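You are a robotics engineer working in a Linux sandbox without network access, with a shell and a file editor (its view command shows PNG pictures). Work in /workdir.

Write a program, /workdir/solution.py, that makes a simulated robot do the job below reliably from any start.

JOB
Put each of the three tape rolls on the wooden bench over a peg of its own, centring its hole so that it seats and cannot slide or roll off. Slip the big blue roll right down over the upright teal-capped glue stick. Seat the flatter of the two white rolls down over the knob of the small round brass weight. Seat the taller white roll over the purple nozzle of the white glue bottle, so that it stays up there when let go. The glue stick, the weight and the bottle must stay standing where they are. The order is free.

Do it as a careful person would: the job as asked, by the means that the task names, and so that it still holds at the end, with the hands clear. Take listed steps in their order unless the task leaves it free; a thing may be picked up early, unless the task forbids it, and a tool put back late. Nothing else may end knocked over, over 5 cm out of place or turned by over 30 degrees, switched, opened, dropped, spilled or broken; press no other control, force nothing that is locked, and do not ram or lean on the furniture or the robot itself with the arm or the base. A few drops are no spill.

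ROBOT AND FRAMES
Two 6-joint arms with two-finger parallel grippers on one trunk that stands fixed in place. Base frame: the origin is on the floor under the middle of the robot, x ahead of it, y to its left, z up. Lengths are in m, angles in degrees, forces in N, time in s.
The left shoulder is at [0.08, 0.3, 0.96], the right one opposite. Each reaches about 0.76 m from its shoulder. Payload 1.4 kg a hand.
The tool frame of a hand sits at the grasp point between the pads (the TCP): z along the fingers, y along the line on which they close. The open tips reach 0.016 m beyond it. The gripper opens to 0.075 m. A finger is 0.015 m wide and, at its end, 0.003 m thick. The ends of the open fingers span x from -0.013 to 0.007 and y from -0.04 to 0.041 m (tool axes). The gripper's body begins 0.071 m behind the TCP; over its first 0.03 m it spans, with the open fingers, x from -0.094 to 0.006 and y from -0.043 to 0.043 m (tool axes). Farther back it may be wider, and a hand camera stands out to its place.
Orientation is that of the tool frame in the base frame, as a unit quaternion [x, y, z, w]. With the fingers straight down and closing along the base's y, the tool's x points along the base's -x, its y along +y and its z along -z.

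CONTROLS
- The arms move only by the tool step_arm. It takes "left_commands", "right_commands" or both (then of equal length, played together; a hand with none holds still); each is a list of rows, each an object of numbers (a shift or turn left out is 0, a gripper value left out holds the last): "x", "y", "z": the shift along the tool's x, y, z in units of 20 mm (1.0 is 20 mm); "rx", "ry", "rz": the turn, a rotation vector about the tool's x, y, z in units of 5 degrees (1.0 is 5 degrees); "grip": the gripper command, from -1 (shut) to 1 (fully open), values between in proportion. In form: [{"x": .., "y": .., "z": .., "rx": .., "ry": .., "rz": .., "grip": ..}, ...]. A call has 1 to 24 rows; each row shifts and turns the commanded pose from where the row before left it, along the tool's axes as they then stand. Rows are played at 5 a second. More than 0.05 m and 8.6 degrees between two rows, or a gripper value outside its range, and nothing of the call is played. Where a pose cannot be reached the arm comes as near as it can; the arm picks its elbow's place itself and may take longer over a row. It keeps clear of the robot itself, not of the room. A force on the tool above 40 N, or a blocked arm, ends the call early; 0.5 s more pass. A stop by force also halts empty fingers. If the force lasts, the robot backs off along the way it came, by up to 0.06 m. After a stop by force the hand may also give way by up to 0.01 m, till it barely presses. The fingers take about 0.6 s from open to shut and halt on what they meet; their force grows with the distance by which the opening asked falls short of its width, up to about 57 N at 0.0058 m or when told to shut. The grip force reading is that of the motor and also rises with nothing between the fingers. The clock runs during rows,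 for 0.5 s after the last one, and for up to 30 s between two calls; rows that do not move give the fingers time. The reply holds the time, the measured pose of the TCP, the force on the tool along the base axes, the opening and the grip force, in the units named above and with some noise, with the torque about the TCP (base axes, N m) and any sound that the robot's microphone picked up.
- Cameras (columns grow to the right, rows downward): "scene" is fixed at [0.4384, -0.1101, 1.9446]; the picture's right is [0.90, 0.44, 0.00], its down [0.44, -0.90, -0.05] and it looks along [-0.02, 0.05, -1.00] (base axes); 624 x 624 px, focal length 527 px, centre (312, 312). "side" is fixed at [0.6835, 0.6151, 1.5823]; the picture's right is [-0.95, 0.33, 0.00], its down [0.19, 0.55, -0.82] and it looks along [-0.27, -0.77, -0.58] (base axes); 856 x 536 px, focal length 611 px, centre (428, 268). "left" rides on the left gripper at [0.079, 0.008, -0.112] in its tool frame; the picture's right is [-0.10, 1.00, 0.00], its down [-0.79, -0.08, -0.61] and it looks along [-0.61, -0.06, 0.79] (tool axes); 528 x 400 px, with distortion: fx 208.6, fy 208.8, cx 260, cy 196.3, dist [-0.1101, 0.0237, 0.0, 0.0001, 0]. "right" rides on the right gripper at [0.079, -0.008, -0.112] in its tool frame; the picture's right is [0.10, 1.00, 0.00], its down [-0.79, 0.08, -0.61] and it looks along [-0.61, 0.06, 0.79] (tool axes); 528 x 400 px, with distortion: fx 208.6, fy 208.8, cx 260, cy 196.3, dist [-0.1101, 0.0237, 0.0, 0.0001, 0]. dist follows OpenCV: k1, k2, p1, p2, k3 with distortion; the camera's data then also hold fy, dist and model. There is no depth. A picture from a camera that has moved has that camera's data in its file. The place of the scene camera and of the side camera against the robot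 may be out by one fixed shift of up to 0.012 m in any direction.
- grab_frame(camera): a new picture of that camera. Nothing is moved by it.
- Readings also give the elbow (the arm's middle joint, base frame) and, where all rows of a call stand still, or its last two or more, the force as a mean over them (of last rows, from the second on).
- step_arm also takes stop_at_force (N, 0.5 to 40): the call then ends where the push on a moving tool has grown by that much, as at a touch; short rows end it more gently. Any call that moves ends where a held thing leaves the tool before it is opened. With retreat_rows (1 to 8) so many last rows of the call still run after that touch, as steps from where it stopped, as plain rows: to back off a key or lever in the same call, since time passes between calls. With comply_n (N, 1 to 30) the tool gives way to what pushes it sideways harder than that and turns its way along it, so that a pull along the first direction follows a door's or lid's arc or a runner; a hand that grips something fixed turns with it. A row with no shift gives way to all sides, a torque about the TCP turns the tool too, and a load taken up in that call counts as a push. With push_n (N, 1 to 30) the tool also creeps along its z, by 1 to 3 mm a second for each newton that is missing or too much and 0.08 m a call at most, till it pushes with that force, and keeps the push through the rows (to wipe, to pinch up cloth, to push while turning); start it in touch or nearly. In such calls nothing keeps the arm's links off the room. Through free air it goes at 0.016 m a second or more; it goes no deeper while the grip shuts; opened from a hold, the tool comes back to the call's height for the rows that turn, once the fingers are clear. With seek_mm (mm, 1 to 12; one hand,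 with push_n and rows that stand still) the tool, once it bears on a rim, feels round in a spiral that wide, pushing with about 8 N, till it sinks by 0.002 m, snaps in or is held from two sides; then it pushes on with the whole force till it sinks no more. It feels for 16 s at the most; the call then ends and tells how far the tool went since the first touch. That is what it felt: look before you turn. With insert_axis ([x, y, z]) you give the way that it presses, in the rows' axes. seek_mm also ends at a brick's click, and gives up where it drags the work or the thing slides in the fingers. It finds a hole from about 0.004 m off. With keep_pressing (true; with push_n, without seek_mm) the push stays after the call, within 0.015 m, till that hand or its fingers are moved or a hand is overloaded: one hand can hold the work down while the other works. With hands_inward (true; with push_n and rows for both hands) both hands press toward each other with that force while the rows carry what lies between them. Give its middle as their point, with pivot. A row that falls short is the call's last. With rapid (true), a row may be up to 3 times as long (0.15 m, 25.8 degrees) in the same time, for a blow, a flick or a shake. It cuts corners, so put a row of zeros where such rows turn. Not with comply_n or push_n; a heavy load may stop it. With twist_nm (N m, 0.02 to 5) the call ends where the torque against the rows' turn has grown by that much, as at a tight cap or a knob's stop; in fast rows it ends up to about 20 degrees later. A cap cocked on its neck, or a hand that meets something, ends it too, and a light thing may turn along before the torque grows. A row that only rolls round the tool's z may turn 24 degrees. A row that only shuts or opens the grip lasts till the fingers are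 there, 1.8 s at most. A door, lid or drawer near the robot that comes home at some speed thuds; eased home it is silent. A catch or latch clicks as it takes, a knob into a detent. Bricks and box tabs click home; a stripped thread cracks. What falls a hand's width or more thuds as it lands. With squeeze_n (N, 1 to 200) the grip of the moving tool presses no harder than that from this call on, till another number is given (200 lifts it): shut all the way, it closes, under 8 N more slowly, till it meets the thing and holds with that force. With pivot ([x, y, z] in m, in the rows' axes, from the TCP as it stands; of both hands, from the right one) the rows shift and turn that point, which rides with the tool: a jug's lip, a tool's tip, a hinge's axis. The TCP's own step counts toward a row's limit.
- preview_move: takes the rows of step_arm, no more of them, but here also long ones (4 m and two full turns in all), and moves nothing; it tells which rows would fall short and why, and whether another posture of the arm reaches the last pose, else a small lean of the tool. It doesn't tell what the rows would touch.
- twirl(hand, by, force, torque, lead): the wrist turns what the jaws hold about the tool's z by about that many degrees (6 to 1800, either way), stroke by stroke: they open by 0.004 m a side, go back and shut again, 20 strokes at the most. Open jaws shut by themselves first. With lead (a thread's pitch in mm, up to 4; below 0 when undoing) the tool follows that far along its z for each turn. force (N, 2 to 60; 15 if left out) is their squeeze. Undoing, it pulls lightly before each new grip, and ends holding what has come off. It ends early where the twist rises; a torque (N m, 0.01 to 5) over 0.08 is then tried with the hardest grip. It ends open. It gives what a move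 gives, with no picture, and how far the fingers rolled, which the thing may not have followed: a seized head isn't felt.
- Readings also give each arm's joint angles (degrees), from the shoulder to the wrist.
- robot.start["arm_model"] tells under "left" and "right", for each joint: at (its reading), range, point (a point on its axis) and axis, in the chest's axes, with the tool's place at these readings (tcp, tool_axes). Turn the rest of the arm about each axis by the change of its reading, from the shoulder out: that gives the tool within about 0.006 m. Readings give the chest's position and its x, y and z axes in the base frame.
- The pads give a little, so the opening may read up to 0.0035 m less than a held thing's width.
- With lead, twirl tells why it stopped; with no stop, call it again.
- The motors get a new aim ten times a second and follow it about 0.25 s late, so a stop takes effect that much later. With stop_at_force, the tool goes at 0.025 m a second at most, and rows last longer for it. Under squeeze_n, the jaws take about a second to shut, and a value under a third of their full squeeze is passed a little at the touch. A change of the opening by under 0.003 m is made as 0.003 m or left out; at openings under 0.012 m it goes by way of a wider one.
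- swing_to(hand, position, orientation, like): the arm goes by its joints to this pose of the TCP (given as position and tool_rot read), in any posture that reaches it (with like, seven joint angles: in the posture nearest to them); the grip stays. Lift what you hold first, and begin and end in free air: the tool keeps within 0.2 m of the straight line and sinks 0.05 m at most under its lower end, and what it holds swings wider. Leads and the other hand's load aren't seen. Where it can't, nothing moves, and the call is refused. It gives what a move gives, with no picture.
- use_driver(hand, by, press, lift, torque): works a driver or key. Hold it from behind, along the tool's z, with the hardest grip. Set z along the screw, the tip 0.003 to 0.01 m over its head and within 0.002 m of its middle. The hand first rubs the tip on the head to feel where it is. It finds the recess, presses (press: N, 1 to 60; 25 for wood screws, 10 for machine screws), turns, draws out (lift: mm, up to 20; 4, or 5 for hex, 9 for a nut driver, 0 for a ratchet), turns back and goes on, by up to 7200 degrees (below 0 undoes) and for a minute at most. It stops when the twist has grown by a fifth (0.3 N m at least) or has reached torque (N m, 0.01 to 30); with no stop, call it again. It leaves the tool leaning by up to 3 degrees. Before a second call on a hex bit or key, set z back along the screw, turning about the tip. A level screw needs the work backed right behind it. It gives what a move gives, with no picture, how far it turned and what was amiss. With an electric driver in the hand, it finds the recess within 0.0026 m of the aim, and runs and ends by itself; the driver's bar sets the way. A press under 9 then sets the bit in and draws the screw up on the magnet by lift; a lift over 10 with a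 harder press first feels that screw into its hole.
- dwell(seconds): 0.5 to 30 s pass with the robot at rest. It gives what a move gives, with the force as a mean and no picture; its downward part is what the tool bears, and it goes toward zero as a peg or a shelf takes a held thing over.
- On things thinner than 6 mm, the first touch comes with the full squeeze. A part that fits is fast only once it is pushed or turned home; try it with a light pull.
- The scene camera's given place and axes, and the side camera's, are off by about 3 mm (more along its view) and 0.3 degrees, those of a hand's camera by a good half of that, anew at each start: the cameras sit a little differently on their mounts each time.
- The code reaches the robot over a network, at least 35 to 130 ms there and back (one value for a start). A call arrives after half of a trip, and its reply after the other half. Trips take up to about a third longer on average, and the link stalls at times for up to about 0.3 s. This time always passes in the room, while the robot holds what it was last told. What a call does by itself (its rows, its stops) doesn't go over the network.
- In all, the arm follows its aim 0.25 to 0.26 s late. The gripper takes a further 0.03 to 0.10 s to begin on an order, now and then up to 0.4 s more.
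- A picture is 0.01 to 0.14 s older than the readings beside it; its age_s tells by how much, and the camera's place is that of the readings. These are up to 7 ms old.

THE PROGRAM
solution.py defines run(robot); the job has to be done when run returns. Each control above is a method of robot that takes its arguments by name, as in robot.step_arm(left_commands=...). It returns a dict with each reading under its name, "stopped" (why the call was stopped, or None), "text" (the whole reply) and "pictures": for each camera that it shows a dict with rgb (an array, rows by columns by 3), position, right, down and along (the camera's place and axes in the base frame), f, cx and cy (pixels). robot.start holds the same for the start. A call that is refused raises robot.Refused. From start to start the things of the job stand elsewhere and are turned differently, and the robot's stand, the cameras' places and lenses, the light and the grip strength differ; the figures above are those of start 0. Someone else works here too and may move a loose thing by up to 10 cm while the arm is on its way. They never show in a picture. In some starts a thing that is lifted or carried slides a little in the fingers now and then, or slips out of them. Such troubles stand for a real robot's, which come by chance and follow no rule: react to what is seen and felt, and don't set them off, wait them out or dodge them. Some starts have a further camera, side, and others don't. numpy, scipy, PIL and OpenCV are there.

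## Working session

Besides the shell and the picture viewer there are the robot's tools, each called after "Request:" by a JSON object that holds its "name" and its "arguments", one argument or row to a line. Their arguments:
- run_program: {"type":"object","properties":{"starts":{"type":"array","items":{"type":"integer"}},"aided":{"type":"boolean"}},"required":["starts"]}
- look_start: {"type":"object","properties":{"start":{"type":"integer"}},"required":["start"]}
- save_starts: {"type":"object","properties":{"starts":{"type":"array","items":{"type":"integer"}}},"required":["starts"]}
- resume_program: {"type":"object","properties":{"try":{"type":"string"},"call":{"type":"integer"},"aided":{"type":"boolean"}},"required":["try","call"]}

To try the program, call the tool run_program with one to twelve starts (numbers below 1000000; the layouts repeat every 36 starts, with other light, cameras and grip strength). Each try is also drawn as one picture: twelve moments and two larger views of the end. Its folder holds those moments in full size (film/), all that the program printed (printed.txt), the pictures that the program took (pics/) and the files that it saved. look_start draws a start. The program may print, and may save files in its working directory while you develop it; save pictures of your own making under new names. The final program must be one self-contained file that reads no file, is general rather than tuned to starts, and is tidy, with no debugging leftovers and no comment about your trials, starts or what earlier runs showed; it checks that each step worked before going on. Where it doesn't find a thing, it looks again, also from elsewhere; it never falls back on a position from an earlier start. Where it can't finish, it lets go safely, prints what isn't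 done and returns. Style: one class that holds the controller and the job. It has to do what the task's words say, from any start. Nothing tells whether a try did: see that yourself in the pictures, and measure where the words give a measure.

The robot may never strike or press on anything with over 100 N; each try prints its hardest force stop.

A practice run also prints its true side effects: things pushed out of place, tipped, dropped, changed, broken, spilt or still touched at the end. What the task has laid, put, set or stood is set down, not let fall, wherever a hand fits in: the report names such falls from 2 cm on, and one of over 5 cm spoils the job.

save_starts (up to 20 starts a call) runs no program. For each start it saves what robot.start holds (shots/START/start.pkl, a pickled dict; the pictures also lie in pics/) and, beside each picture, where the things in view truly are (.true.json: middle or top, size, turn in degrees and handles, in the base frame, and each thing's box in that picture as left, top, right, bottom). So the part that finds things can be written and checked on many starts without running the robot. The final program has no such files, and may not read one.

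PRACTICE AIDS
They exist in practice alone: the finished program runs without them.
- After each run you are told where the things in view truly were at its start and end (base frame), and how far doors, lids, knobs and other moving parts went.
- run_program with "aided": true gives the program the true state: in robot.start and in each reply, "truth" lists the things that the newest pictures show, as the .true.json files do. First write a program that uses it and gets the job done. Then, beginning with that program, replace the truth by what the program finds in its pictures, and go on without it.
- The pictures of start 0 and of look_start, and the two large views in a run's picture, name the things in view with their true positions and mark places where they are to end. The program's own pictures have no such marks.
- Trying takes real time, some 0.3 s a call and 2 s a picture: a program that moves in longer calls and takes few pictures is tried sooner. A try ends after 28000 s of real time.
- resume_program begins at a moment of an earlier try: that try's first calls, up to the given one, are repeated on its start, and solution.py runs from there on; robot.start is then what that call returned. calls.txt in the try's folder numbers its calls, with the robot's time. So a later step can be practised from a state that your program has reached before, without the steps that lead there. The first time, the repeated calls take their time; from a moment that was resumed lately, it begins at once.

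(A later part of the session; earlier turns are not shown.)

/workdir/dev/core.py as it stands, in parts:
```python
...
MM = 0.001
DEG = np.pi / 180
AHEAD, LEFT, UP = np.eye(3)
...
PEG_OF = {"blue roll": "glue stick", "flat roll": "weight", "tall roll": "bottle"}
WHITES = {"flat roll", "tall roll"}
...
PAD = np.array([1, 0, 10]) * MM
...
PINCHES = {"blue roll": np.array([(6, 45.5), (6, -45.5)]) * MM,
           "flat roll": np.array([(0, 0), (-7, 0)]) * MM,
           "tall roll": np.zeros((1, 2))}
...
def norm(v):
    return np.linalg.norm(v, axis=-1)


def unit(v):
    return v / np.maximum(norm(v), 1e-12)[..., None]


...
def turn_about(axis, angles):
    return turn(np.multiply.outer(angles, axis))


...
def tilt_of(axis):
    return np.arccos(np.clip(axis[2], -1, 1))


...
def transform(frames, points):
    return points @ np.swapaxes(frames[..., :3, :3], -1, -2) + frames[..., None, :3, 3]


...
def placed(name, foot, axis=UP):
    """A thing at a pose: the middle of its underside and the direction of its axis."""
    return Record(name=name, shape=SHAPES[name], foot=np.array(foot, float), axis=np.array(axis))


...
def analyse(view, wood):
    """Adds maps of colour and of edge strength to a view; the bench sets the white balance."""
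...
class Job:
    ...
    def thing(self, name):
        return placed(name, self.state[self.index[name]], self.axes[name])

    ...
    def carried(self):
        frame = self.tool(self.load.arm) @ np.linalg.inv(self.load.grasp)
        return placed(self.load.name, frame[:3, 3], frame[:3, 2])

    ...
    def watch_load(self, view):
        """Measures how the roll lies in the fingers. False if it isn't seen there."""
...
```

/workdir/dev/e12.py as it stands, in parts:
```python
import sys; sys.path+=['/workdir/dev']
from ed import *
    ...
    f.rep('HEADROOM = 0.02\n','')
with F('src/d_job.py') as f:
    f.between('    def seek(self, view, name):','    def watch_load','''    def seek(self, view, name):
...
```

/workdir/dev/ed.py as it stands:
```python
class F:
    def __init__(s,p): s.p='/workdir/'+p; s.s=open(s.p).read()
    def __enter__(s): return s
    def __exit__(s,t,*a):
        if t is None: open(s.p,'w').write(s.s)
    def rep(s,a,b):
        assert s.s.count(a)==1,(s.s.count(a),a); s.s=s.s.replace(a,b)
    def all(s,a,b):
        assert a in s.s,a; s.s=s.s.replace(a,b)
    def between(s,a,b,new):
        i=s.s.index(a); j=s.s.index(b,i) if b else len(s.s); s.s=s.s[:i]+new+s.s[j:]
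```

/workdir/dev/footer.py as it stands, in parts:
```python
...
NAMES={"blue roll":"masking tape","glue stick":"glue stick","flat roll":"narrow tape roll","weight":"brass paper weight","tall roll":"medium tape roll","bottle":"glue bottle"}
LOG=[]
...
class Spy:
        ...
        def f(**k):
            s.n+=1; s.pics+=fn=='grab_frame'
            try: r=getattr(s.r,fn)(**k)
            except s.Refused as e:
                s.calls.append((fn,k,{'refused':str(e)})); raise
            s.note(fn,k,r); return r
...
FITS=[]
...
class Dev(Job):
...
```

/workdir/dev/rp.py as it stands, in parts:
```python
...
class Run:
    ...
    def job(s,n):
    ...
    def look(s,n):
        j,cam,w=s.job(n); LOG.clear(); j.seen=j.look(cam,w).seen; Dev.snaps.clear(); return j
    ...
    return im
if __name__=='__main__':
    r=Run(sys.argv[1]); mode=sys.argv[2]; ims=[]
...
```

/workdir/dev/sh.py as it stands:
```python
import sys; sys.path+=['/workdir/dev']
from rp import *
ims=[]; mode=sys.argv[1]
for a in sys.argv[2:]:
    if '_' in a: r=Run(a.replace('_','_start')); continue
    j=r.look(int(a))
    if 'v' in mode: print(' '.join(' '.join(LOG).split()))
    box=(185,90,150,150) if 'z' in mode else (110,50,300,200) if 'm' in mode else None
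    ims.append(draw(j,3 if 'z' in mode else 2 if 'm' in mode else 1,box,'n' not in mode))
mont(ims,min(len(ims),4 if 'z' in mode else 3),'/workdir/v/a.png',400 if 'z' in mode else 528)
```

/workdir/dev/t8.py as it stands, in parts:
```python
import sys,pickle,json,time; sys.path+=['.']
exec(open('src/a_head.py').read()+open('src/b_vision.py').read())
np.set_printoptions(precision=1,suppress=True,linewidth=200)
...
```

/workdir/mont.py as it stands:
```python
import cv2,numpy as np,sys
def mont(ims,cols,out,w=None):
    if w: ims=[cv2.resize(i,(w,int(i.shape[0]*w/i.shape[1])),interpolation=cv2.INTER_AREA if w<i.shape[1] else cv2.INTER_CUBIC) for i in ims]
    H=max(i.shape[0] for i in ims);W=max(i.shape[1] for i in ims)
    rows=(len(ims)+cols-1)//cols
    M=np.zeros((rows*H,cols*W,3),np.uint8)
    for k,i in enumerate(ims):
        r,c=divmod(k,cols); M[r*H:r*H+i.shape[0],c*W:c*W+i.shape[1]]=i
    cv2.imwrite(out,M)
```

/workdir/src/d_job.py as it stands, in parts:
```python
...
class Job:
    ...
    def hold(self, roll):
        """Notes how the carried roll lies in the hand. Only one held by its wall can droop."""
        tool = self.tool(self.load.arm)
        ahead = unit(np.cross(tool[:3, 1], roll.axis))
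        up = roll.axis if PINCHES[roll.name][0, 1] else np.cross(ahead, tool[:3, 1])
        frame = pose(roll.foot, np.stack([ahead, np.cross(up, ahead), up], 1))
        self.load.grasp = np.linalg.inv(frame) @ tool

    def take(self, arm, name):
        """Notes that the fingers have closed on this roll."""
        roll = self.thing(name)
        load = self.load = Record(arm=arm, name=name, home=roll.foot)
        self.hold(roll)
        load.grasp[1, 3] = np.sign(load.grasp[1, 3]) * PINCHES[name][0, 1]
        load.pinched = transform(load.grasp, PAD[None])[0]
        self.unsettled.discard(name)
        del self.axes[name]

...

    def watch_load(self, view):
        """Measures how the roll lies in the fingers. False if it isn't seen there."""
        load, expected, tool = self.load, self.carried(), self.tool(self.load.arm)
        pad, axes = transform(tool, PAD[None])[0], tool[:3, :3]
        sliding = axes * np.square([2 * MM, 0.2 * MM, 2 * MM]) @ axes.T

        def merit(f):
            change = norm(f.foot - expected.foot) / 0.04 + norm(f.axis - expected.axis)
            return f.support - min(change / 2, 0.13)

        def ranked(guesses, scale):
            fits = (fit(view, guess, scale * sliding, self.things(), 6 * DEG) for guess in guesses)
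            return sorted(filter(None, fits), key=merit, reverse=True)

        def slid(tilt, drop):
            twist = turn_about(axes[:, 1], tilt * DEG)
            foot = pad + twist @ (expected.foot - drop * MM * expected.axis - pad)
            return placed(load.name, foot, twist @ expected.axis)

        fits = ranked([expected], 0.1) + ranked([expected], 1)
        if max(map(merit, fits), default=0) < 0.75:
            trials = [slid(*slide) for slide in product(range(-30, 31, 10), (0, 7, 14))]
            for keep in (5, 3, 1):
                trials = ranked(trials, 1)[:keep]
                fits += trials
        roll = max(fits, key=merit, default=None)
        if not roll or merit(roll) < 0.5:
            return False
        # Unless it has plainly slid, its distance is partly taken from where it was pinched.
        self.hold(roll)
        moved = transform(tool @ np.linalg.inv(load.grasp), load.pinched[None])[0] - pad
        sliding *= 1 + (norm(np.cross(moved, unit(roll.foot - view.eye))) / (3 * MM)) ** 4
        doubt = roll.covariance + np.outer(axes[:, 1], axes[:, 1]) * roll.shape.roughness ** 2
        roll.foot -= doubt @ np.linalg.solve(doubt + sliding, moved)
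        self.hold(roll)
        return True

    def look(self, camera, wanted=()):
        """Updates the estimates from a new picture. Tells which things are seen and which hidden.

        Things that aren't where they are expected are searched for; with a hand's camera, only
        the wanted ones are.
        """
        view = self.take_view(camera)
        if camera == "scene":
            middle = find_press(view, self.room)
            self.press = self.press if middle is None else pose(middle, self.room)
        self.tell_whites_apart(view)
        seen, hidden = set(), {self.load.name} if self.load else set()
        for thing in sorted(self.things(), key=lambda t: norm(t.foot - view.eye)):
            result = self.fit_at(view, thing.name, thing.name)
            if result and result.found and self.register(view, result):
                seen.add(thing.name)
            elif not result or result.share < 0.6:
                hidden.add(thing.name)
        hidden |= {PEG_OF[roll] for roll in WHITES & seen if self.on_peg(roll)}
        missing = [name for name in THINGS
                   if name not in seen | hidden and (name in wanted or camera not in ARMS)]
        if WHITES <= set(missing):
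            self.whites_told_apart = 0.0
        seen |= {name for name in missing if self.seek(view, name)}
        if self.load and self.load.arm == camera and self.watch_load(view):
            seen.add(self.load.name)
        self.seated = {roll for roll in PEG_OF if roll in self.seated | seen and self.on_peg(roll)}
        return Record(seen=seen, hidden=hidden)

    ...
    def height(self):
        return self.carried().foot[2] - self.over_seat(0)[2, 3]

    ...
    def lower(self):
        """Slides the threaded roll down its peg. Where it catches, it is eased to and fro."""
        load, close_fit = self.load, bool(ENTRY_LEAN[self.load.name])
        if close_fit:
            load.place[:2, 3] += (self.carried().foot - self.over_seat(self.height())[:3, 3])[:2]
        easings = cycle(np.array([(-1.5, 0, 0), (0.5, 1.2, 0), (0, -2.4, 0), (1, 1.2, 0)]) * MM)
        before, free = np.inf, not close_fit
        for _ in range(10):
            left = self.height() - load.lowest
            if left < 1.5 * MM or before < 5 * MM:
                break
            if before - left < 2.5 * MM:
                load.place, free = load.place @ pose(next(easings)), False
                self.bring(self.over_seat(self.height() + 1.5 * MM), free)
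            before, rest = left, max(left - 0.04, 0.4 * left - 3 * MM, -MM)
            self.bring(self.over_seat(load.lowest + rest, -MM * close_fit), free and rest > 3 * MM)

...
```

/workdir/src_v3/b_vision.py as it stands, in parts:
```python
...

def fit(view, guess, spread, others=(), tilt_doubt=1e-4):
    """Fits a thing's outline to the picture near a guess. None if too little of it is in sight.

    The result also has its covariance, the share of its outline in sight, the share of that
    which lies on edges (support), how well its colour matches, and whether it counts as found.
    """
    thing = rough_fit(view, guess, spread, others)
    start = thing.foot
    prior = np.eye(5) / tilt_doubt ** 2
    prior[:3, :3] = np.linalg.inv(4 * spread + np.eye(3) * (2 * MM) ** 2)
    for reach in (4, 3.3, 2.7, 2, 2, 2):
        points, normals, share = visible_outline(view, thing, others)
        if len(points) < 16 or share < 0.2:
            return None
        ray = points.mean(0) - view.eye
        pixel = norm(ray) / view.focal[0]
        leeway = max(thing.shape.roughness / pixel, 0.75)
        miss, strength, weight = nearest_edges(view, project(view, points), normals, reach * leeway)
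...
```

View /workdir/v/a.png

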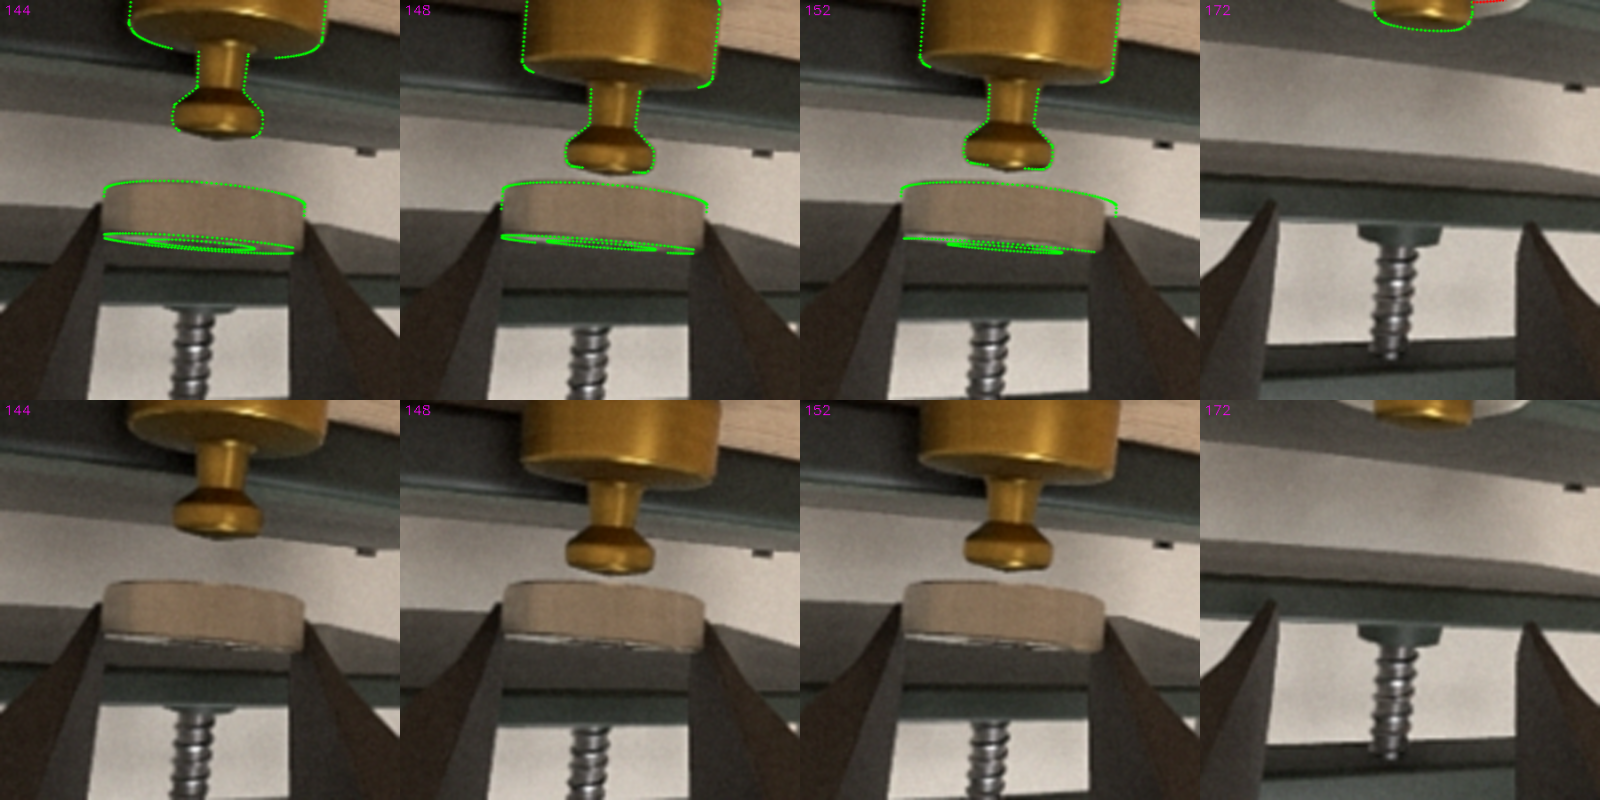

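```bash
cd /workdir && export OMP_NUM_THREADS=1 && mkdir -p cache && cat > dev/h1.py <<'E'
# caches in-hand looks
import sys; sys.path+=['/workdir/dev']
from rp import *
import multiprocessing as mp
def go(name):
    if os.path.exists(f'/workdir/cache/{name}.pkl'): return
    r=Run(name); eps=[]; prev=None
    for n in sorted(r.snaps):
        cam,w,d=r.snaps[n]; load=d['load']
        if load and not prev: eps.append([])
        prev=load
        if load and load.arm==cam:
            j,cam,w=r.job(n); l0=copy.deepcopy(j.load); j.watch_load=lambda v:True; seen=j.look(cam,w).seen; Dev.snaps.clear(); LOG.clear()
            v=j.view; T={x['name']:x for x in r.calls[n][2]['truth']}
            if NAMES[load.name] not in T: continue
            p=j.thing(PEG_OF[load.name]); pe=p.foot+p.shape.height/2*UP-j.robot.truth[NAMES[p.name]]['centre']
            eps[-1].append(dict(run=name,n=n,file=r.file[n],view={k:getattr(v,k) for k in ('eye','axes','focal','centre','dist','camera')},covered=np.packbits(v.covered),wood=j.wood[cam],tool=j.tool(cam),things=j.things(),load=l0,truth=T[NAMES[load.name]],pe=pe,peg=p.foot,pegseen=p.name in seen,opening=j.hands[cam].opening))
    pickle.dump([e for e in eps if e],open(f'/workdir/cache/{name}.pkl','wb'))
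if __name__=='__main__':
    cv2.setNumThreads(1)
    with mp.Pool(2) as p: p.map(go,[os.path.basename(d) for a in sys.argv[1:] for d in sorted(glob.glob('/workdir/runs/'+a+'*'))],1)
E
cat > dev/h2.py <<'E'
# runs watch_load over the cache
import sys; sys.path+=['/workdir/dev']
from rp import *
import multiprocessing as mp
class J(Job):
    def __init__(s): pass
    def tool(s,arm): return s.x['tool']
    def things(s,but=None): return s.x['things']
def view_of(x):
    rgb=np.ascontiguousarray(cv2.imread(x['file'])[...,::-1]); v=Record(rgb=rgb,covered=np.unpackbits(x['covered']).reshape(rgb.shape[:2]),**x['view']); analyse(v,x['wood']); return v
def go(ep):
    j=J(); j.load=copy.deepcopy(ep[0]['load']); out=[]
    for x in ep:
        j.x=x; FITS.clear(); t0=time.time()
        ok=True if 'none' in sys.argv else j.watch_load(view_of(x))
        c=j.carried(); e=c.foot+c.axis*c.shape.height/2-x['truth']['centre']-x['pe']; a=unit(np.cross(x['tool'][:3,1],UP)); tt=x['truth']['tilt']
        out.append(dict(tag=x['run'].replace('_start','_')[1:]+'#%d'%x['n'],name=c.name,ok=ok,near=norm((c.foot-x['peg'])[:2])<.03 and x['pegseen'],e=np.r_[np.array([e@a,e@np.cross(UP,a),e[2]])*1e3,tilt_of(c.axis)/DEG-min(tt,180-tt)],nf=len(FITS),sup=max([f.support for g,f in FITS if f],default=0)))
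    return out
if __name__=='__main__':
    cv2.setNumThreads(1)
    eps=sum((pickle.load(open(f,'rb')) for f in sorted(glob.glob('/workdir/cache/*.pkl'))),[])
    names=[n for n in PEG_OF if n[:4] in sys.argv] or list(PEG_OF)
    with mp.Pool(2) as p: R=sum(p.map(go,[e for e in eps if e[0]['load'].name in names],1),[])
    for n in names:
        L=[x for x in R if x['name']==n]; N=[x for x in L if x['near']]; E=np.array([x['e'] for x in N]); m=np.median(E,0)
        print(n,len(L),len(N),'wide',sum(x['nf']>4 for x in L),'unseen',[x['tag'] for x in L if not x['ok']][:6],'\n  median',m,'std',E.std(0).round(2).tolist(),'p90',np.percentile(np.abs(E-m),90,axis=0))
        for k in range(4):
            w={}
            for i in np.argsort(-np.abs(E-m)[:,k]): w.setdefault(N[i]['tag'].split('#')[0],'%s %.1f'%(N[i]['tag'],E[i,k]))
            print('    ',' | '.join(list(w.values())[:5]))
E
time python3 dev/h1.py 012 014 016 017 019; python3 dev/h2.py none
```

```text
blue roll 189 94 wide 0 unseen [] 
  median [-0.3 -0.2 -0.6 -0.3] std [3.19, 1.34, 3.05, 3.76] p90 [3.7 2.3 2.  4.3]
     17_40#59 -13.4 | 17_46#27 -9.9 | 14_8#28 5.0 | 14_31#28 4.9 | 19_23#81 -4.0
     14_80#30 -3.5 | 12_26#37 2.9 | 14_34#28 2.7 | 12_25#24 -2.8 | 14_35#26 2.2
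     17_46#25 13.7 | 17_40#61 12.4 | 19_24#110 2.0 | 12_0#53 -2.8 | 12_22#58 1.5
     17_40#63 -16.9 | 19_24#113 -11.0 | 17_46#27 -10.8 | 12_2#28 -4.8 | 17_8#101 -4.4
flat roll 235 129 wide 0 unseen [] 
  median [-0.2 -0.  -0.2  0.1] std [0.81, 0.54, 0.68, 1.03] p90 [1.2 0.7 0.9 0.6]
     19_24#64 -3.2 | 12_24#28 1.6 | 14_34#73 1.5 | 14_33#56 1.3 | 12_23#25 -1.6
     19_15#132 2.7 | 16_44#24 -2.3 | 17_8#39 1.6 | 19_24#64 -1.4 | 12_25#56 0.9
     19_24#70 2.5 | 19_14#117 -1.8 | 12_21#54 1.5 | 12_23#32 1.0 | 14_33#56 1.0
     19_15#166 6.4 | 12_21#54 -1.9 | 14_34#73 1.4 | 19_24#68 -1.0 | 12_23#30 -0.7
tall roll 203 105 wide 0 unseen [] 
  median [-0.5 -0.1 -0.3  0. ] std [1.12, 0.4, 3.71, 0.67] p90 [1.5 0.6 1.8 0.9]
     19_23#111 -4.7 | 14_44#82 -2.8 | 17_41#83 -2.4 | 14_8#58 -2.3 | 17_37#84 1.2
     17_45#96 1.3 | 12_24#87 -1.2 | 17_49#87 -1.0 | 19_15#85 0.8 | 14_30#90 0.7
     19_23#116 18.2 | 14_44#85 6.8 | 14_32#94 5.9 | 17_8#134 3.9 | 12_28#80 1.7
     19_23#116 2.8 | 17_8#134 2.3 | 19_21#125 1.2 | 14_44#85 -1.0 | 14_32#97 1.0
real	1m40.584s
user	3m14.216s
sys	0m2.356s
```

```bash
cd /workdir && export OMP_NUM_THREADS=1 && time python3 dev/h2.py
```

```text
blue roll 189 94 wide 6 unseen [] 
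  median [ 0.2 -0.2 -0.8 -0.1] std [1.16, 1.3, 0.86, 1.18] p90 [1.9 2.2 1.4 2.1]
     14_31#28 3.3 | 19_17#74 -2.6 | 14_8#28 2.8 | 19_23#81 -2.2 | 19_18#27 -2.1
     14_80#30 -3.4 | 12_26#37 2.8 | 14_34#28 2.6 | 12_25#24 -2.7 | 14_35#26 2.2
     19_24#113 -3.7 | 12_25#26 -3.1 | 17_37#55 -3.0 | 14_29#26 -2.5 | 17_39#60 -2.3
     19_24#113 -4.7 | 17_37#55 -3.0 | 12_25#24 2.7 | 14_29#26 -2.3 | 17_39#60 -1.8
flat roll 235 129 wide 28 unseen [] 
  median [-0.7  0.   0.1  0.3] std [2.61, 0.51, 0.85, 1.4] p90 [3.1 0.7 1.  1.8]
     19_15#136 -16.8 | 19_24#73 -5.1 | 16_44#24 -4.9 | 16_8#48 -4.5 | 17_8#56 -4.2
     19_15#132 2.8 | 16_44#24 -1.8 | 17_8#39 1.6 | 19_24#64 1.0 | 19_16#74 -0.9
     19_15#136 -4.6 | 16_8#32 -2.8 | 17_8#35 -2.1 | 16_44#24 -1.7 | 12_24#25 -1.6
     19_15#132 -6.1 | 12_24#25 -4.0 | 17_8#35 -3.5 | 16_8#32 -3.0 | 19_14#114 -2.0
tall roll 203 105 wide 35 unseen [] 
  median [-0.8 -0.  -0.4  0.1] std [1.05, 0.38, 0.73, 1.35] p90 [1.7 0.6 1.3 2. ]
     17_45#98 -3.7 | 12_28#80 -3.5 | 12_27#87 -3.3 | 17_43#25 -2.8 | 17_41#83 -2.7
     17_45#96 1.3 | 12_24#87 -1.1 | 17_49#87 -1.0 | 12_8#58 -0.9 | 19_15#85 0.8
     12_22#100 -2.7 | 19_25#119 -2.1 | 17_45#96 1.0 | 14_31#81 1.0 | 17_37#89 -1.7
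     12_22#96 5.1 | 19_25#119 -3.3 | 12_27#90 -3.2 | 17_47#89 2.4 | 12_8#58 -2.0
real	1m37.339s
user	3m1.932s
sys	0m8.076s
```

```bash
cd /workdir && export OMP_NUM_THREADS=1 && cat > dev/e13.py <<'E'
import sys; sys.path+=['/workdir/dev']
from ed import *
with F('src/b_vision.py') as f:
    f.rep('def fit(view, guess, spread, others=(), tilt_doubt=1e-4):','def fit(view, guess, spread, others=(), tilt_doubt=1e-4, slack=2 * MM):')
    f.rep('np.eye(3) * (2 * MM) ** 2)','np.eye(3) * slack ** 2)')
with F('src/d_job.py') as f:
    f.rep('        load.pinched = transform(load.grasp, PAD[None])[0]\n','')
    f.rep('up = roll.axis if PINCHES[roll.name][0, 1] else np.cross(ahead, tool[:3, 1])','up = np.cross(ahead, tool[:3, 1]) if roll.name in WHITES else roll.axis')
    f.between('    def watch_load(self, view):','    def look(self, camera','''    def watch_load(self, view):
        """Checks whether the roll has slid in the fingers. False if it isn't seen there.

        A white roll is too small to tell its distance, and is taken to slide only along its axis.
        """
        expected, tool = self.carried(), self.tool(self.load.arm)
        pad, axes = transform(tool, PAD[None])[0], tool[:3, :3] @ self.load.grasp[:3, :3].T
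        doubt = np.array([0.02, 0.25, 2] if expected.name in WHITES else [2, 0.5, 2]) * MM
        sliding = axes * doubt ** 2 @ axes.T

        def change(f):
            return max(norm(f.foot - expected.foot) / (2 * MM),
                       norm(f.axis - expected.axis) / (4 * DEG))

        def merit(f):
            return f.support - min(0.04 * change(f), 0.13)

        def ranked(guesses, scale):
            fits = (fit(view, g, scale * sliding, self.things(), 6 * DEG, 0) for g in guesses)
            return sorted(filter(None, fits), key=merit, reverse=True)

        def slid(tilt, drop):
            twist = turn_about(tool[:3, 1], tilt * DEG)
            foot = pad + twist @ (expected.foot - drop * MM * expected.axis - pad)
            return placed(expected.name, foot, twist @ expected.axis)

        fits = ranked([expected], 0.1) + ranked([expected], 1)
        if max(map(merit, fits), default=0) < 0.72:
            trials = [slid(*slide) for slide in product(range(-30, 31, 10), (0, 7, 14))]
            for keep in (5, 3, 1):
                trials = ranked(trials, 1)[:keep]
                fits += trials
        roll = max(fits, key=merit, default=None)
        if not roll or merit(roll) < 0.5:
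            return False
        if change(roll) > 1:
            self.hold(roll)
        return True

''')
    f.between('        before, free = np.inf, not close_fit','            if before - left < 2.5','''        before, free, last_steps = np.inf, not close_fit, 3 if close_fit else 1
        for _ in range(12):
            left = self.height() - load.lowest
            last_steps -= left < 5 * MM
            if left < MM or last_steps < 0:
                break
''')
E
python3 dev/e13.py && python3 build.py && python3 dev/h2.py
```

```text
blue roll 189 94 wide 5 unseen [] 
  median [-0.3  0.1 -0.7 -0.2] std [0.92, 0.68, 0.67, 0.76] p90 [1.6 1.1 1.  1.1]
     19_18#27 -2.6 | 12_25#26 -2.5 | 14_80#28 1.6 | 14_34#26 -2.1 | 12_20#56 -2.0
     12_20#56 -2.3 | 14_44#51 -1.8 | 14_80#30 -1.4 | 14_35#24 1.6 | 12_21#26 1.6
     17_41#24 -3.2 | 17_37#55 -3.0 | 14_29#26 -2.0 | 14_34#26 -1.8 | 14_30#26 -1.8
     17_37#55 -2.9 | 19_21#47 -2.8 | 17_41#26 -2.3 | 19_24#101 -2.1 | 14_29#26 -2.0
flat roll 235 129 wide 4 unseen [] 
  median [-0.2  0.  -0.2  0.1] std [0.78, 0.46, 0.58, 0.65] p90 [1.3 0.6 0.9 0.8]
     19_24#64 -2.9 | 12_24#28 1.6 | 14_34#73 1.5 | 14_33#56 1.3 | 12_23#25 -1.6
     19_15#132 2.7 | 17_8#39 1.6 | 19_16#74 -1.0 | 12_25#56 0.9 | 17_46#66 -0.8
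     19_15#166 1.5 | 19_14#117 -1.8 | 12_21#54 1.5 | 12_23#32 1.0 | 19_23#49 -1.3
     19_23#46 -3.2 | 19_15#166 2.1 | 12_21#54 -1.9 | 14_34#73 1.4 | 19_24#68 -1.0
tall roll 203 105 wide 18 unseen [] 
  median [-0.9 -0.  -0.3 -0. ] std [1.45, 0.5, 0.67, 0.89] p90 [2.2 0.8 1.  1.3]
     17_45#96 -5.9 | 12_28#83 -4.5 | 12_22#85 2.6 | 17_46#96 -3.8 | 12_25#86 -3.1
     12_25#89 -1.5 | 12_22#100 -1.4 | 17_45#90 -1.3 | 17_46#92 1.2 | 12_24#87 -1.2
     12_28#80 2.3 | 12_22#100 -2.4 | 14_31#81 1.2 | 12_20#87 1.0 | 19_24#144 1.0
     12_22#100 4.2 | 12_25#89 3.5 | 17_45#98 -2.5 | 19_22#68 -1.5 | 12_28#80 -1.5
```

```bash
cd /workdir && export OMP_NUM_THREADS=1 && cat > dev/e14.py <<'E'
import sys; sys.path+=['/workdir/dev']
from ed import *
with F('src/d_job.py') as f:
    f.rep('''        if change(roll) > 1:
            self.hold(roll)
''','''        if change(roll) > 1:
            before = self.load.grasp
            self.hold(roll)
            if roll.name in WHITES:
                self.load.grasp[:2, 3] += transform(before - self.load.grasp, PAD[None])[0, :2]
''')
E
python3 dev/e14.py && python3 build.py && python3 dev/h2.py tall flat; python3 dev/sh.py zn 012_22 96 100 012_25 89 017_45 98
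```

```text
flat roll 235 129 wide 3 unseen [] 
  median [-0.2  0.  -0.2  0.1] std [0.76, 0.51, 0.56, 0.6] p90 [1.2 0.7 0.8 0.8]
     19_24#64 -2.9 | 12_24#28 1.6 | 14_34#73 1.5 | 14_33#56 1.3 | 12_23#25 -1.6
     19_15#132 2.7 | 16_44#24 -2.3 | 17_8#39 1.6 | 19_16#74 -1.0 | 12_25#56 0.9
     19_14#117 -1.8 | 12_21#54 1.5 | 19_15#166 1.4 | 12_23#32 1.0 | 14_33#56 1.0
     19_23#46 -3.2 | 19_15#166 2.1 | 12_21#54 -1.9 | 14_34#73 1.4 | 19_24#68 -1.0
tall roll 203 105 wide 17 unseen [] 
  median [-0.5 -0.1 -0.4 -0. ] std [0.98, 0.4, 0.63, 0.73] p90 [1.5 0.6 1.  1.1]
     19_23#118 -3.2 | 17_41#83 -2.4 | 14_8#58 -2.3 | 17_37#84 1.2 | 14_44#82 -2.1
     17_45#96 1.3 | 12_24#87 -1.2 | 17_49#87 -1.0 | 19_15#85 0.8 | 14_30#90 0.7
     14_31#81 1.2 | 12_20#87 1.0 | 19_24#144 1.0 | 12_28#83 -1.6 | 12_24#84 0.9
     12_25#89 3.5 | 12_22#93 1.6 | 19_22#68 -1.5 | 19_21#125 1.2 | 19_23#111 -1.2
```

Request:
{"name": "run_program", "arguments": {
  "starts": [50,51,52,53,54,55,56,57,58,59,60,116],
  "aided": true
}}

```text
start 50: the program ran to its end; ended at 191 s after 97 calls; force stops 0; side effects: none; picture: runs/020_start50/film.png
truly, at the start (base frame, m): masking tape middle [0.47, 0.116, 0.892], turned -83.0 degrees; glue stick middle [0.546, 0.009, 0.928], turned 100.0 degrees; narrow tape roll middle [0.404, -0.023, 0.886], turned -17.0 degrees; brass paper weight middle [0.524, -0.114, 0.902], turned -136.0 degrees; medium tape roll middle [0.408, -0.128, 0.892], turned -54.0 degrees; glue bottle middle [0.55, -0.273, 0.967], turned 119.0 degrees; light pad middle [0.56, 0.46, 0.888], turned -90.0 degrees; light pad key middle [0.47, 0.612, 0.897], slid to -0.0 (shut 0.0, open 0.002); right press bench drawer middle [0.558, 0.083, 0.741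], slid to 0.0 (shut 0.0, open 0.385)
truly, at the end (base frame, m): masking tape middle [0.542, 0.012, 0.892], turned -91.0 degrees; glue stick middle [0.546, 0.009, 0.928], turned 100.0 degrees; narrow tape roll middle [0.525, -0.114, 0.907], turned -34.0 degrees; brass paper weight middle [0.523, -0.114, 0.902], turned -136.0 degrees; medium tape roll middle [0.553, -0.272, 1.042], turned -78.0 degrees; glue bottle middle [0.55, -0.273, 0.967], turned 119.0 degrees; light pad middle [0.56, 0.46, 0.888], turned -90.0 degrees; light pad key middle [0.47, 0.612, 0.897], slid to -0.0 (shut 0.0, open 0.002)
truly, parts that move: light pad key slides from 0 (shut) to 2 (open) mm: -0 at the start, -0 to -0 on the way, -0 at the end; right press bench drawer slides from 0 (shut) to 385 (open) mm: 0 at the start, 0 to 0 on the way, 0 at the end; screw press platen slides from 0 (shut) to 60 (open) mm: 0 at the start, 0 to 0 on the way, 0 at the end; screw press bar turns from 0 (shut) to 200 (open) degrees: 0 at the start, 0 to 0 on the way, 0 at the end
calls 97 pics 34 t 190.9 real 294

start 51: the program ran to its end; ended at 208 s after 102 calls; force stops 0; side effects: none; picture: runs/020_start51/film.png
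truly, at the start (base frame, m): masking tape middle [0.501, 0.143, 0.892], turned 120.0 degrees; glue stick middle [0.659, 0.072, 0.928], turned 114.0 degrees; narrow tape roll middle [0.44, -0.018, 0.886], turned 176.0 degrees; brass paper weight middle [0.68, -0.134, 0.902], turned 31.0 degrees; medium tape roll middle [0.526, -0.176, 0.892], turned 82.0 degrees; glue bottle middle [0.531, -0.083, 0.967], turned 129.0 degrees; light pad middle [0.61, 0.51, 0.888], turned -90.0 degrees; right press bench drawer middle [0.608, 0.133, 0.741], slid to 0.0 (shut 0.0, open 0.385); light pad key middle [0.52, 0.662, 0.897], slid to -0.0 (shut 0.0, open 0.002)
truly, at the end (base frame, m): masking tape middle [0.646, 0.074, 0.892], turned 98.0 degrees; glue stick middle [0.659, 0.072, 0.928], turned 114.0 degrees; narrow tape roll middle [0.68, -0.134, 0.909], turned 154.0 degrees; brass paper weight middle [0.68, -0.134, 0.902], turned 31.0 degrees; medium tape roll middle [0.533, -0.082, 1.042], turned 71.0 degrees; glue bottle middle [0.531, -0.083, 0.967], turned 129.0 degrees; light pad middle [0.61, 0.51, 0.888], turned -90.0 degrees
truly, parts that move: right press bench drawer slides from 0 (shut) to 385 (open) mm: 0 at the start, 0 to 0 on the way, 0 at the end; light pad key slides from 0 (shut) to 2 (open) mm: -0 at the start, -0 to -0 on the way, -0 at the end; screw press platen slides from 0 (shut) to 60 (open) mm: 0 at the start, 0 to 0 on the way, 0 at the end; screw press bar turns from 0 (shut) to 200 (open) degrees: 0 at the start, 0 to 0 on the way, 0 at the end
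calls 102 pics 35 t 208.0 real 326

start 52: the program ran to its end; ended at 202 s after 101 calls; force stops 0; side effects: none; picture: runs/020_start52/film.png
truly, at the start (base frame, m): masking tape middle [0.543, 0.222, 0.892], turned 26.0 degrees; glue stick middle [0.604, 0.033, 0.928], turned -94.0 degrees; narrow tape roll middle [0.435, 0.014, 0.886], turned -146.0 degrees; brass paper weight middle [0.577, -0.173, 0.902], turned 135.0 degrees; medium tape roll middle [0.49, -0.077, 0.892], turned 62.0 degrees; glue bottle middle [0.588, -0.288, 0.967], turned 60.0 degrees; light pad middle [0.61, 0.51, 0.888], turned -90.0 degrees; right press bench drawer middle [0.608, 0.133, 0.741], slid to 0.0 (shut 0.0, open 0.385)
truly, at the end (base frame, m): masking tape middle [0.6, 0.04, 0.892], turned 7.0 degrees; glue stick middle [0.604, 0.033, 0.928], turned -94.0 degrees; narrow tape roll middle [0.578, -0.172, 0.907], turned -173.0 degrees; brass paper weight middle [0.577, -0.173, 0.902], turned 135.0 degrees; medium tape roll middle [0.587, -0.287, 1.042], turned 40.0 degrees; glue bottle middle [0.588, -0.288, 0.967], turned 60.0 degrees; light pad middle [0.61, 0.51, 0.888], turned -90.0 degrees
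truly, parts that move: right press bench drawer slides from 0 (shut) to 385 (open) mm: 0 at the start, 0 to 0 on the way, 0 at the end; light pad key slides from 0 (shut) to 2 (open) mm: -0 at the start, -0 to -0 on the way, -0 at the end; screw press platen slides from 0 (shut) to 60 (open) mm: 0 at the start, 0 to 0 on the way, 0 at the end; screw press bar turns from 0 (shut) to 200 (open) degrees: 0 at the start, 0 to 0 on the way, 0 at the end
calls 101 pics 36 t 201.7 real 301

start 53: the program ran to its end; ended at 196 s after 101 calls; force stops 0; side effects: none; picture: runs/020_start53/film.png
truly, at the start (base frame, m): masking tape middle [0.547, 0.167, 0.892], turned 98.0 degrees; glue stick middle [0.572, -0.013, 0.928], turned -157.0 degrees; narrow tape roll middle [0.48, -0.081, 0.886], turned 83.0 degrees; brass paper weight middle [0.493, 0.053, 0.902], turned 168.0 degrees; medium tape roll middle [0.499, -0.218, 0.892], turned -117.0 degrees; glue bottle middle [0.627, -0.205, 0.967], turned 176.0 degrees; light pad middle [0.61, 0.51, 0.888], turned -90.0 degrees; right press bench drawer middle [0.608, 0.133, 0.741], slid to 0.0 (shut 0.0, open 0.385)
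truly, at the end (base frame, m): masking tape middle [0.568, -0.016, 0.892], turned 88.0 degrees; glue stick middle [0.572, -0.013, 0.928], turned -157.0 degrees; narrow tape roll middle [0.493, 0.052, 0.907], turned 91.0 degrees; brass paper weight middle [0.493, 0.053, 0.902], turned 168.0 degrees; medium tape roll middle [0.627, -0.204, 1.042], turned -118.0 degrees; glue bottle middle [0.627, -0.205, 0.967], turned 176.0 degrees; light pad middle [0.61, 0.51, 0.888], turned -90.0 degrees
truly, parts that move: right press bench drawer slides from 0 (shut) to 385 (open) mm: 0 at the start, 0 to 0 on the way, 0 at the end; screw press platen slides from 0 (shut) to 60 (open) mm: 0 at the start, 0 to 0 on the way, 0 at the end; screw press bar turns from 0 (shut) to 200 (open) degrees: 0 at the start, 0 to 0 on the way, 0 at the end
calls 101 pics 35 t 195.6 real 282

start 54: the program ran to its end; ended at 190 s after 102 calls; force stops 0; side effects: none; picture: runs/020_start54/film.png
truly, at the start (base frame, m): masking tape middle [0.496, 0.248, 0.892], turned 151.0 degrees; glue stick middle [0.565, 0.12, 0.928], turned -129.0 degrees; narrow tape roll middle [0.45, -0.022, 0.886], turned 11.0 degrees; brass paper weight middle [0.573, -0.02, 0.902], turned -16.0 degrees; medium tape roll middle [0.425, -0.138, 0.892], turned 85.0 degrees; glue bottle middle [0.658, -0.149, 0.967], turned 128.0 degrees; light pad middle [0.61, 0.51, 0.888], turned -90.0 degrees; right press bench drawer middle [0.608, 0.133, 0.741], slid to 0.0 (shut 0.0, open 0.385)
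truly, at the end (base frame, m): masking tape middle [0.563, 0.117, 0.892], turned 139.0 degrees; glue stick middle [0.565, 0.12, 0.928], turned -129.0 degrees; narrow tape roll middle [0.572, -0.021, 0.907], turned 7.0 degrees; brass paper weight middle [0.573, -0.02, 0.902], turned -16.0 degrees; medium tape roll middle [0.656, -0.148, 1.042], turned 55.0 degrees; glue bottle middle [0.658, -0.149, 0.967], turned 128.0 degrees; light pad middle [0.61, 0.51, 0.888], turned -90.0 degrees
truly, parts that move: right press bench drawer slides from 0 (shut) to 385 (open) mm: 0 at the start, 0 to 0 on the way, 0 at the end; screw press platen slides from 0 (shut) to 60 (open) mm: 0 at the start, 0 to 0 on the way, 0 at the end; screw press bar turns from 0 (shut) to 200 (open) degrees: 0 at the start, 0 to 0 on the way, 0 at the end
calls 102 pics 38 t 189.7 real 291

start 55: the program ran to its end; ended at 227 s after 114 calls; force stops 0; side effects: none; picture: runs/020_start55/film.png
truly, at the start (base frame, m): masking tape middle [0.504, 0.221, 0.892], turned -77.0 degrees; glue stick middle [0.609, 0.197, 0.928], turned -165.0 degrees; narrow tape roll middle [0.541, 0.096, 0.886], turned 114.0 degrees; brass paper weight middle [0.63, -0.042, 0.902], turned 137.0 degrees; medium tape roll middle [0.49, -0.159, 0.892], turned -89.0 degrees; glue bottle middle [0.593, -0.13, 0.967], turned -9.0 degrees; right press bench drawer middle [0.558, 0.183, 0.741], slid to 0.0 (shut 0.0, open 0.385); light pad middle [0.56, 0.56, 0.888], turned -90.0 degrees; light pad key middle [0.47, 0.712, 0.897], slid to -0.0 (shut 0.0, open 0.002); silicone release board middle [0.75, 0.255, 0.88], turned 0.0 degrees
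truly, at the end (base frame, m): masking tape middle [0.614, 0.201, 0.893], turned -78.0 degrees; glue stick middle [0.609, 0.197, 0.928], turned -165.0 degrees; narrow tape roll middle [0.631, -0.043, 0.909], turned 115.0 degrees; brass paper weight middle [0.629, -0.042, 0.902], turned 137.0 degrees; medium tape roll middle [0.591, -0.13, 1.042], turned -92.0 degrees; glue bottle middle [0.593, -0.13, 0.967], turned -9.0 degrees; light pad middle [0.56, 0.56, 0.888], turned -90.0 degrees
truly, parts that move: right press bench drawer slides from 0 (shut) to 385 (open) mm: 0 at the start, 0 to 0 on the way, 0 at the end; light pad key slides from 0 (shut) to 2 (open) mm: -0 at the start, -0 to -0 on the way, -0 at the end; screw press platen slides from 0 (shut) to 60 (open) mm: 0 at the start, 0 to 0 on the way, 0 at the end; screw press bar turns from 0 (shut) to 200 (open) degrees: 0 at the start, 0 to 0 on the way, 0 at the end
calls 114 pics 40 t 227.2 real 360

start 56: the program ran to its end; ended at 186 s after 97 calls; force stops 0; side effects: none; picture: runs/020_start56/film.png
truly, at the start (base frame, m): masking tape middle [0.558, 0.241, 0.892], turned -27.0 degrees; glue stick middle [0.439, 0.101, 0.928], turned 31.0 degrees; narrow tape roll middle [0.383, 0.006, 0.886], turned -30.0 degrees; brass paper weight middle [0.591, -0.086, 0.902], turned -179.0 degrees; medium tape roll middle [0.383, -0.199, 0.892], turned -96.0 degrees; glue bottle middle [0.518, -0.291, 0.967], turned 174.0 degrees; light pad middle [0.56, 0.51, 0.888], turned -90.0 degrees; right press bench drawer middle [0.558, 0.133, 0.741], slid to 0.0 (shut 0.0, open 0.385); light pad key middle [0.47, 0.662, 0.897], slid to -0.0 (shut 0.0, open 0.002)
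truly, at the end (base frame, m): masking tape middle [0.437, 0.095, 0.892], turned -28.0 degrees; glue stick middle [0.439, 0.101, 0.928], turned 31.0 degrees; narrow tape roll middle [0.59, -0.086, 0.907], turned -52.0 degrees; brass paper weight middle [0.591, -0.086, 0.902], turned -179.0 degrees; medium tape roll middle [0.517, -0.291, 1.042], turned -112.0 degrees; glue bottle middle [0.518, -0.291, 0.967], turned 174.0 degrees; light pad middle [0.56, 0.51, 0.888], turned -90.0 degrees; light pad key middle [0.47, 0.662, 0.897], slid to -0.0 (shut 0.0, open 0.002)
truly, parts that move: right press bench drawer slides from 0 (shut) to 385 (open) mm: 0 at the start, 0 to 0 on the way, 0 at the end; light pad key slides from 0 (shut) to 2 (open) mm: -0 at the start, -0 to -0 on the way, -0 at the end; screw press platen slides from 0 (shut) to 60 (open) mm: 0 at the start, 0 to 0 on the way, 0 at the end; screw press bar turns from 0 (shut) to 200 (open) degrees: 0 at the start, 0 to 0 on the way, 0 at the end
calls 97 pics 35 t 186.2 real 280

start 57: the program ran to its end; ended at 184 s after 99 calls; force stops 0; side effects: none; picture: runs/020_start57/film.png
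truly, at the start (base frame, m): masking tape middle [0.542, 0.271, 0.892], turned 22.0 degrees; glue stick middle [0.579, 0.164, 0.928], turned 121.0 degrees; narrow tape roll middle [0.399, 0.101, 0.886], turned -23.0 degrees; brass paper weight middle [0.436, 0.008, 0.902], turned -142.0 degrees; medium tape roll middle [0.375, -0.143, 0.892], turned -110.0 degrees; glue bottle middle [0.547, 0.006, 0.967], turned -153.0 degrees; right press bench drawer middle [0.558, 0.183, 0.741], slid to 0.0 (shut 0.0, open 0.385); light pad middle [0.56, 0.56, 0.888], turned -90.0 degrees; light pad key middle [0.47, 0.712, 0.897], slid to -0.0 (shut 0.0, open 0.002); silicone release board middle [0.75, 0.255, 0.88], turned 0.0 degrees
truly, at the end (base frame, m): masking tape middle [0.583, 0.169, 0.893], turned 13.0 degrees; glue stick middle [0.579, 0.164, 0.928], turned 121.0 degrees; narrow tape roll middle [0.435, 0.009, 0.907], turned -20.0 degrees; brass paper weight middle [0.436, 0.008, 0.902], turned -142.0 degrees; medium tape roll middle [0.548, 0.006, 1.042], turned -86.0 degrees; glue bottle middle [0.547, 0.006, 0.967], turned -153.0 degrees; light pad middle [0.56, 0.56, 0.888], turned -90.0 degrees
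truly, parts that move: right press bench drawer slides from 0 (shut) to 385 (open) mm: 0 at the start, 0 to 0 on the way, 0 at the end; light pad key slides from 0 (shut) to 2 (open) mm: -0 at the start, -0 to -0 on the way, -0 at the end; screw press platen slides from 0 (shut) to 60 (open) mm: 0 at the start, 0 to 0 on the way, 0 at the end; screw press bar turns from 0 (shut) to 200 (open) degrees: 0 at the start, 0 to 0 on the way, 0 at the end
calls 99 pics 36 t 184.2 real 275

start 58: the program ran to its end; ended at 192 s after 96 calls; force stops 0; side effects: none; picture: runs/020_start58/film.png
truly, at the start (base frame, m): masking tape middle [0.585, 0.191, 0.892], turned -176.0 degrees; glue stick middle [0.546, 0.074, 0.928], turned 88.0 degrees; narrow tape roll middle [0.417, -0.068, 0.886], turned 41.0 degrees; brass paper weight middle [0.649, 0.036, 0.902], turned -28.0 degrees; medium tape roll middle [0.507, -0.139, 0.892], turned -84.0 degrees; glue bottle middle [0.585, -0.175, 0.967], turned 158.0 degrees; light pad middle [0.61, 0.51, 0.888], turned -90.0 degrees; right press bench drawer middle [0.608, 0.133, 0.741], slid to 0.0 (shut 0.0, open 0.385); light pad key middle [0.52, 0.662, 0.897], slid to -0.0 (shut 0.0, open 0.002)
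truly, at the end (base frame, m): masking tape middle [0.548, 0.078, 0.892], turned 169.0 degrees; glue stick middle [0.546, 0.074, 0.928], turned 88.0 degrees; narrow tape roll middle [0.649, 0.036, 0.907], turned 38.0 degrees; brass paper weight middle [0.648, 0.036, 0.902], turned -28.0 degrees; medium tape roll middle [0.585, -0.174, 1.042], turned -90.0 degrees; glue bottle middle [0.585, -0.175, 0.967], turned 158.0 degrees; light pad middle [0.61, 0.51, 0.888], turned -90.0 degrees
truly, parts that move: right press bench drawer slides from 0 (shut) to 385 (open) mm: 0 at the start, 0 to 0 on the way, 0 at the end; light pad key slides from 0 (shut) to 2 (open) mm: -0 at the start, -0 to -0 on the way, -0 at the end; screw press platen slides from 0 (shut) to 60 (open) mm: 0 at the start, 0 to 0 on the way, 0 at the end; screw press bar turns from 0 (shut) to 200 (open) degrees: 0 at the start, 0 to 0 on the way, 0 at the end
calls 96 pics 34 t 191.4 real 286

start 59: the program ran to its end; ended at 203 s after 103 calls; force stops 0; side effects: none; picture: runs/020_start59/film.png
truly, at the start (base frame, m): masking tape middle [0.508, 0.142, 0.892], turned -123.0 degrees; glue stick middle [0.649, 0.044, 0.928], turned 117.0 degrees; narrow tape roll middle [0.423, 0.0, 0.886], turned -135.0 degrees; brass paper weight middle [0.663, -0.042, 0.902], turned -92.0 degrees; medium tape roll middle [0.54, -0.248, 0.892], turned -133.0 degrees; glue bottle middle [0.509, -0.09, 0.967], turned 129.0 degrees; light pad middle [0.61, 0.51, 0.888], turned -90.0 degrees; right press bench drawer middle [0.608, 0.133, 0.741], slid to 0.0 (shut 0.0, open 0.385)
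truly, at the end (base frame, m): masking tape middle [0.641, 0.052, 0.892], turned -105.0 degrees; glue stick middle [0.649, 0.044, 0.928], turned 117.0 degrees; narrow tape roll middle [0.665, -0.044, 0.907], turned -131.0 degrees; brass paper weight middle [0.661, -0.043, 0.902], turned -91.0 degrees; medium tape roll middle [0.508, -0.09, 1.042], turned -114.0 degrees; glue bottle middle [0.509, -0.09, 0.967], turned 129.0 degrees; light pad middle [0.61, 0.51, 0.888], turned -90.0 degrees
truly, parts that move: right press bench drawer slides from 0 (shut) to 385 (open) mm: 0 at the start, 0 to 0 on the way, 0 at the end; screw press platen slides from 0 (shut) to 60 (open) mm: 0 at the start, 0 to 0 on the way, 0 at the end; screw press bar turns from 0 (shut) to 200 (open) degrees: 0 at the start, 0 to 0 on the way, 0 at the end
calls 103 pics 35 t 202.5 real 309

start 60: the program ran to its end; ended at 195 s after 98 calls; force stops 0; side effects: none; picture: runs/020_start60/film.png
truly, at the start (base frame, m): masking tape middle [0.495, 0.2, 0.892], turned 0.0 degrees; glue stick middle [0.493, 0.098, 0.928], turned -81.0 degrees; narrow tape roll middle [0.404, 0.029, 0.886], turned 124.0 degrees; brass paper weight middle [0.668, 0.034, 0.902], turned 110.0 degrees; medium tape roll middle [0.468, -0.117, 0.892], turned -58.0 degrees; glue bottle middle [0.61, -0.202, 0.967], turned 11.0 degrees; light pad middle [0.61, 0.51, 0.888], turned -90.0 degrees; right press bench drawer middle [0.608, 0.133, 0.741], slid to 0.0 (shut 0.0, open 0.385); light pad key middle [0.52, 0.662, 0.897], slid to -0.0 (shut 0.0, open 0.002)
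truly, at the end (base frame, m): masking tape middle [0.489, 0.094, 0.892], turned -1.0 degrees; glue stick middle [0.493, 0.098, 0.928], turned -81.0 degrees; narrow tape roll middle [0.667, 0.034, 0.907], turned 158.0 degrees; brass paper weight middle [0.667, 0.034, 0.902], turned 110.0 degrees; medium tape roll middle [0.609, -0.202, 1.042], turned -72.0 degrees; glue bottle middle [0.61, -0.202, 0.967], turned 11.0 degrees; light pad middle [0.61, 0.51, 0.888], turned -90.0 degrees
truly, parts that move: right press bench drawer slides from 0 (shut) to 385 (open) mm: 0 at the start, 0 to 0 on the way, 0 at the end; light pad key slides from 0 (shut) to 2 (open) mm: -0 at the start, -0 to -0 on the way, -0 at the end; screw press platen slides from 0 (shut) to 60 (open) mm: 0 at the start, 0 to 0 on the way, 0 at the end; screw press bar turns from 0 (shut) to 200 (open) degrees: 0 at the start, 0 to 0 on the way, 0 at the end
calls 98 pics 34 t 194.6 real 304

start 116: the program ran to its end; ended at 206 s after 72 calls; force stops 0; side effects: none; picture: runs/020_start116/film.png
truly, at the start (base frame, m): masking tape middle [0.686, 0.238, 0.892], turned 136.0 degrees; glue stick middle [0.729, 0.054, 0.928], turned -180.0 degrees; narrow tape roll middle [0.552, -0.097, 0.886], turned -107.0 degrees; brass paper weight middle [0.743, -0.013, 0.902], turned 108.0 degrees; medium tape roll middle [0.542, -0.259, 0.892], turned 36.0 degrees; glue bottle middle [0.758, -0.222, 0.967], turned 125.0 degrees; light pad middle [0.71, 0.51, 0.888], turned -90.0 degrees; right press bench drawer middle [0.708, 0.133, 0.741], slid to 0.0 (shut 0.0, open 0.385); light pad key middle [0.62, 0.662, 0.897], slid to -0.0 (shut 0.0, open 0.002)
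truly, at the end (base frame, m): masking tape middle [0.707, 0.066, 0.892], turned 135.0 degrees; glue stick middle [0.729, 0.054, 0.928], turned -180.0 degrees; narrow tape roll middle [0.552, -0.097, 0.886], turned -107.0 degrees; brass paper weight middle [0.743, -0.013, 0.902], turned 108.0 degrees; medium tape roll middle [0.542, -0.259, 0.892], turned 36.0 degrees; glue bottle middle [0.758, -0.222, 0.967], turned 125.0 degrees
truly, parts that move: right press bench drawer slides from 0 (shut) to 385 (open) mm: 0 at the start, 0 to 0 on the way, 0 at the end; light pad key slides from 0 (shut) to 2 (open) mm: -0 at the start, -0 to -0 on the way, -0 at the end; screw press platen slides from 0 (shut) to 60 (open) mm: 0 at the start, 0 to 0 on the way, 0 at the end; screw press bar turns from 0 (shut) to 200 (open) degrees: 0 at the start, 0 to 0 on the way, 0 at the end
Setback: the tall roll doesn't lie as it did.
  at call 45 pick
Setback: the tall roll doesn't lie as it did.
  at call 51 pick
Setback: the tall roll doesn't lie as it did.
  at call 57 pick
Setback: the tall roll doesn't lie as it did.
  at call 63 pick
Setback: the tall roll doesn't lie as it did.
  at call 69 pick
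Not done: the flat roll is not on the weight.
Not done: the tall roll is not on the bottle.
calls 72 pics 25 t 205.4 real 307
```

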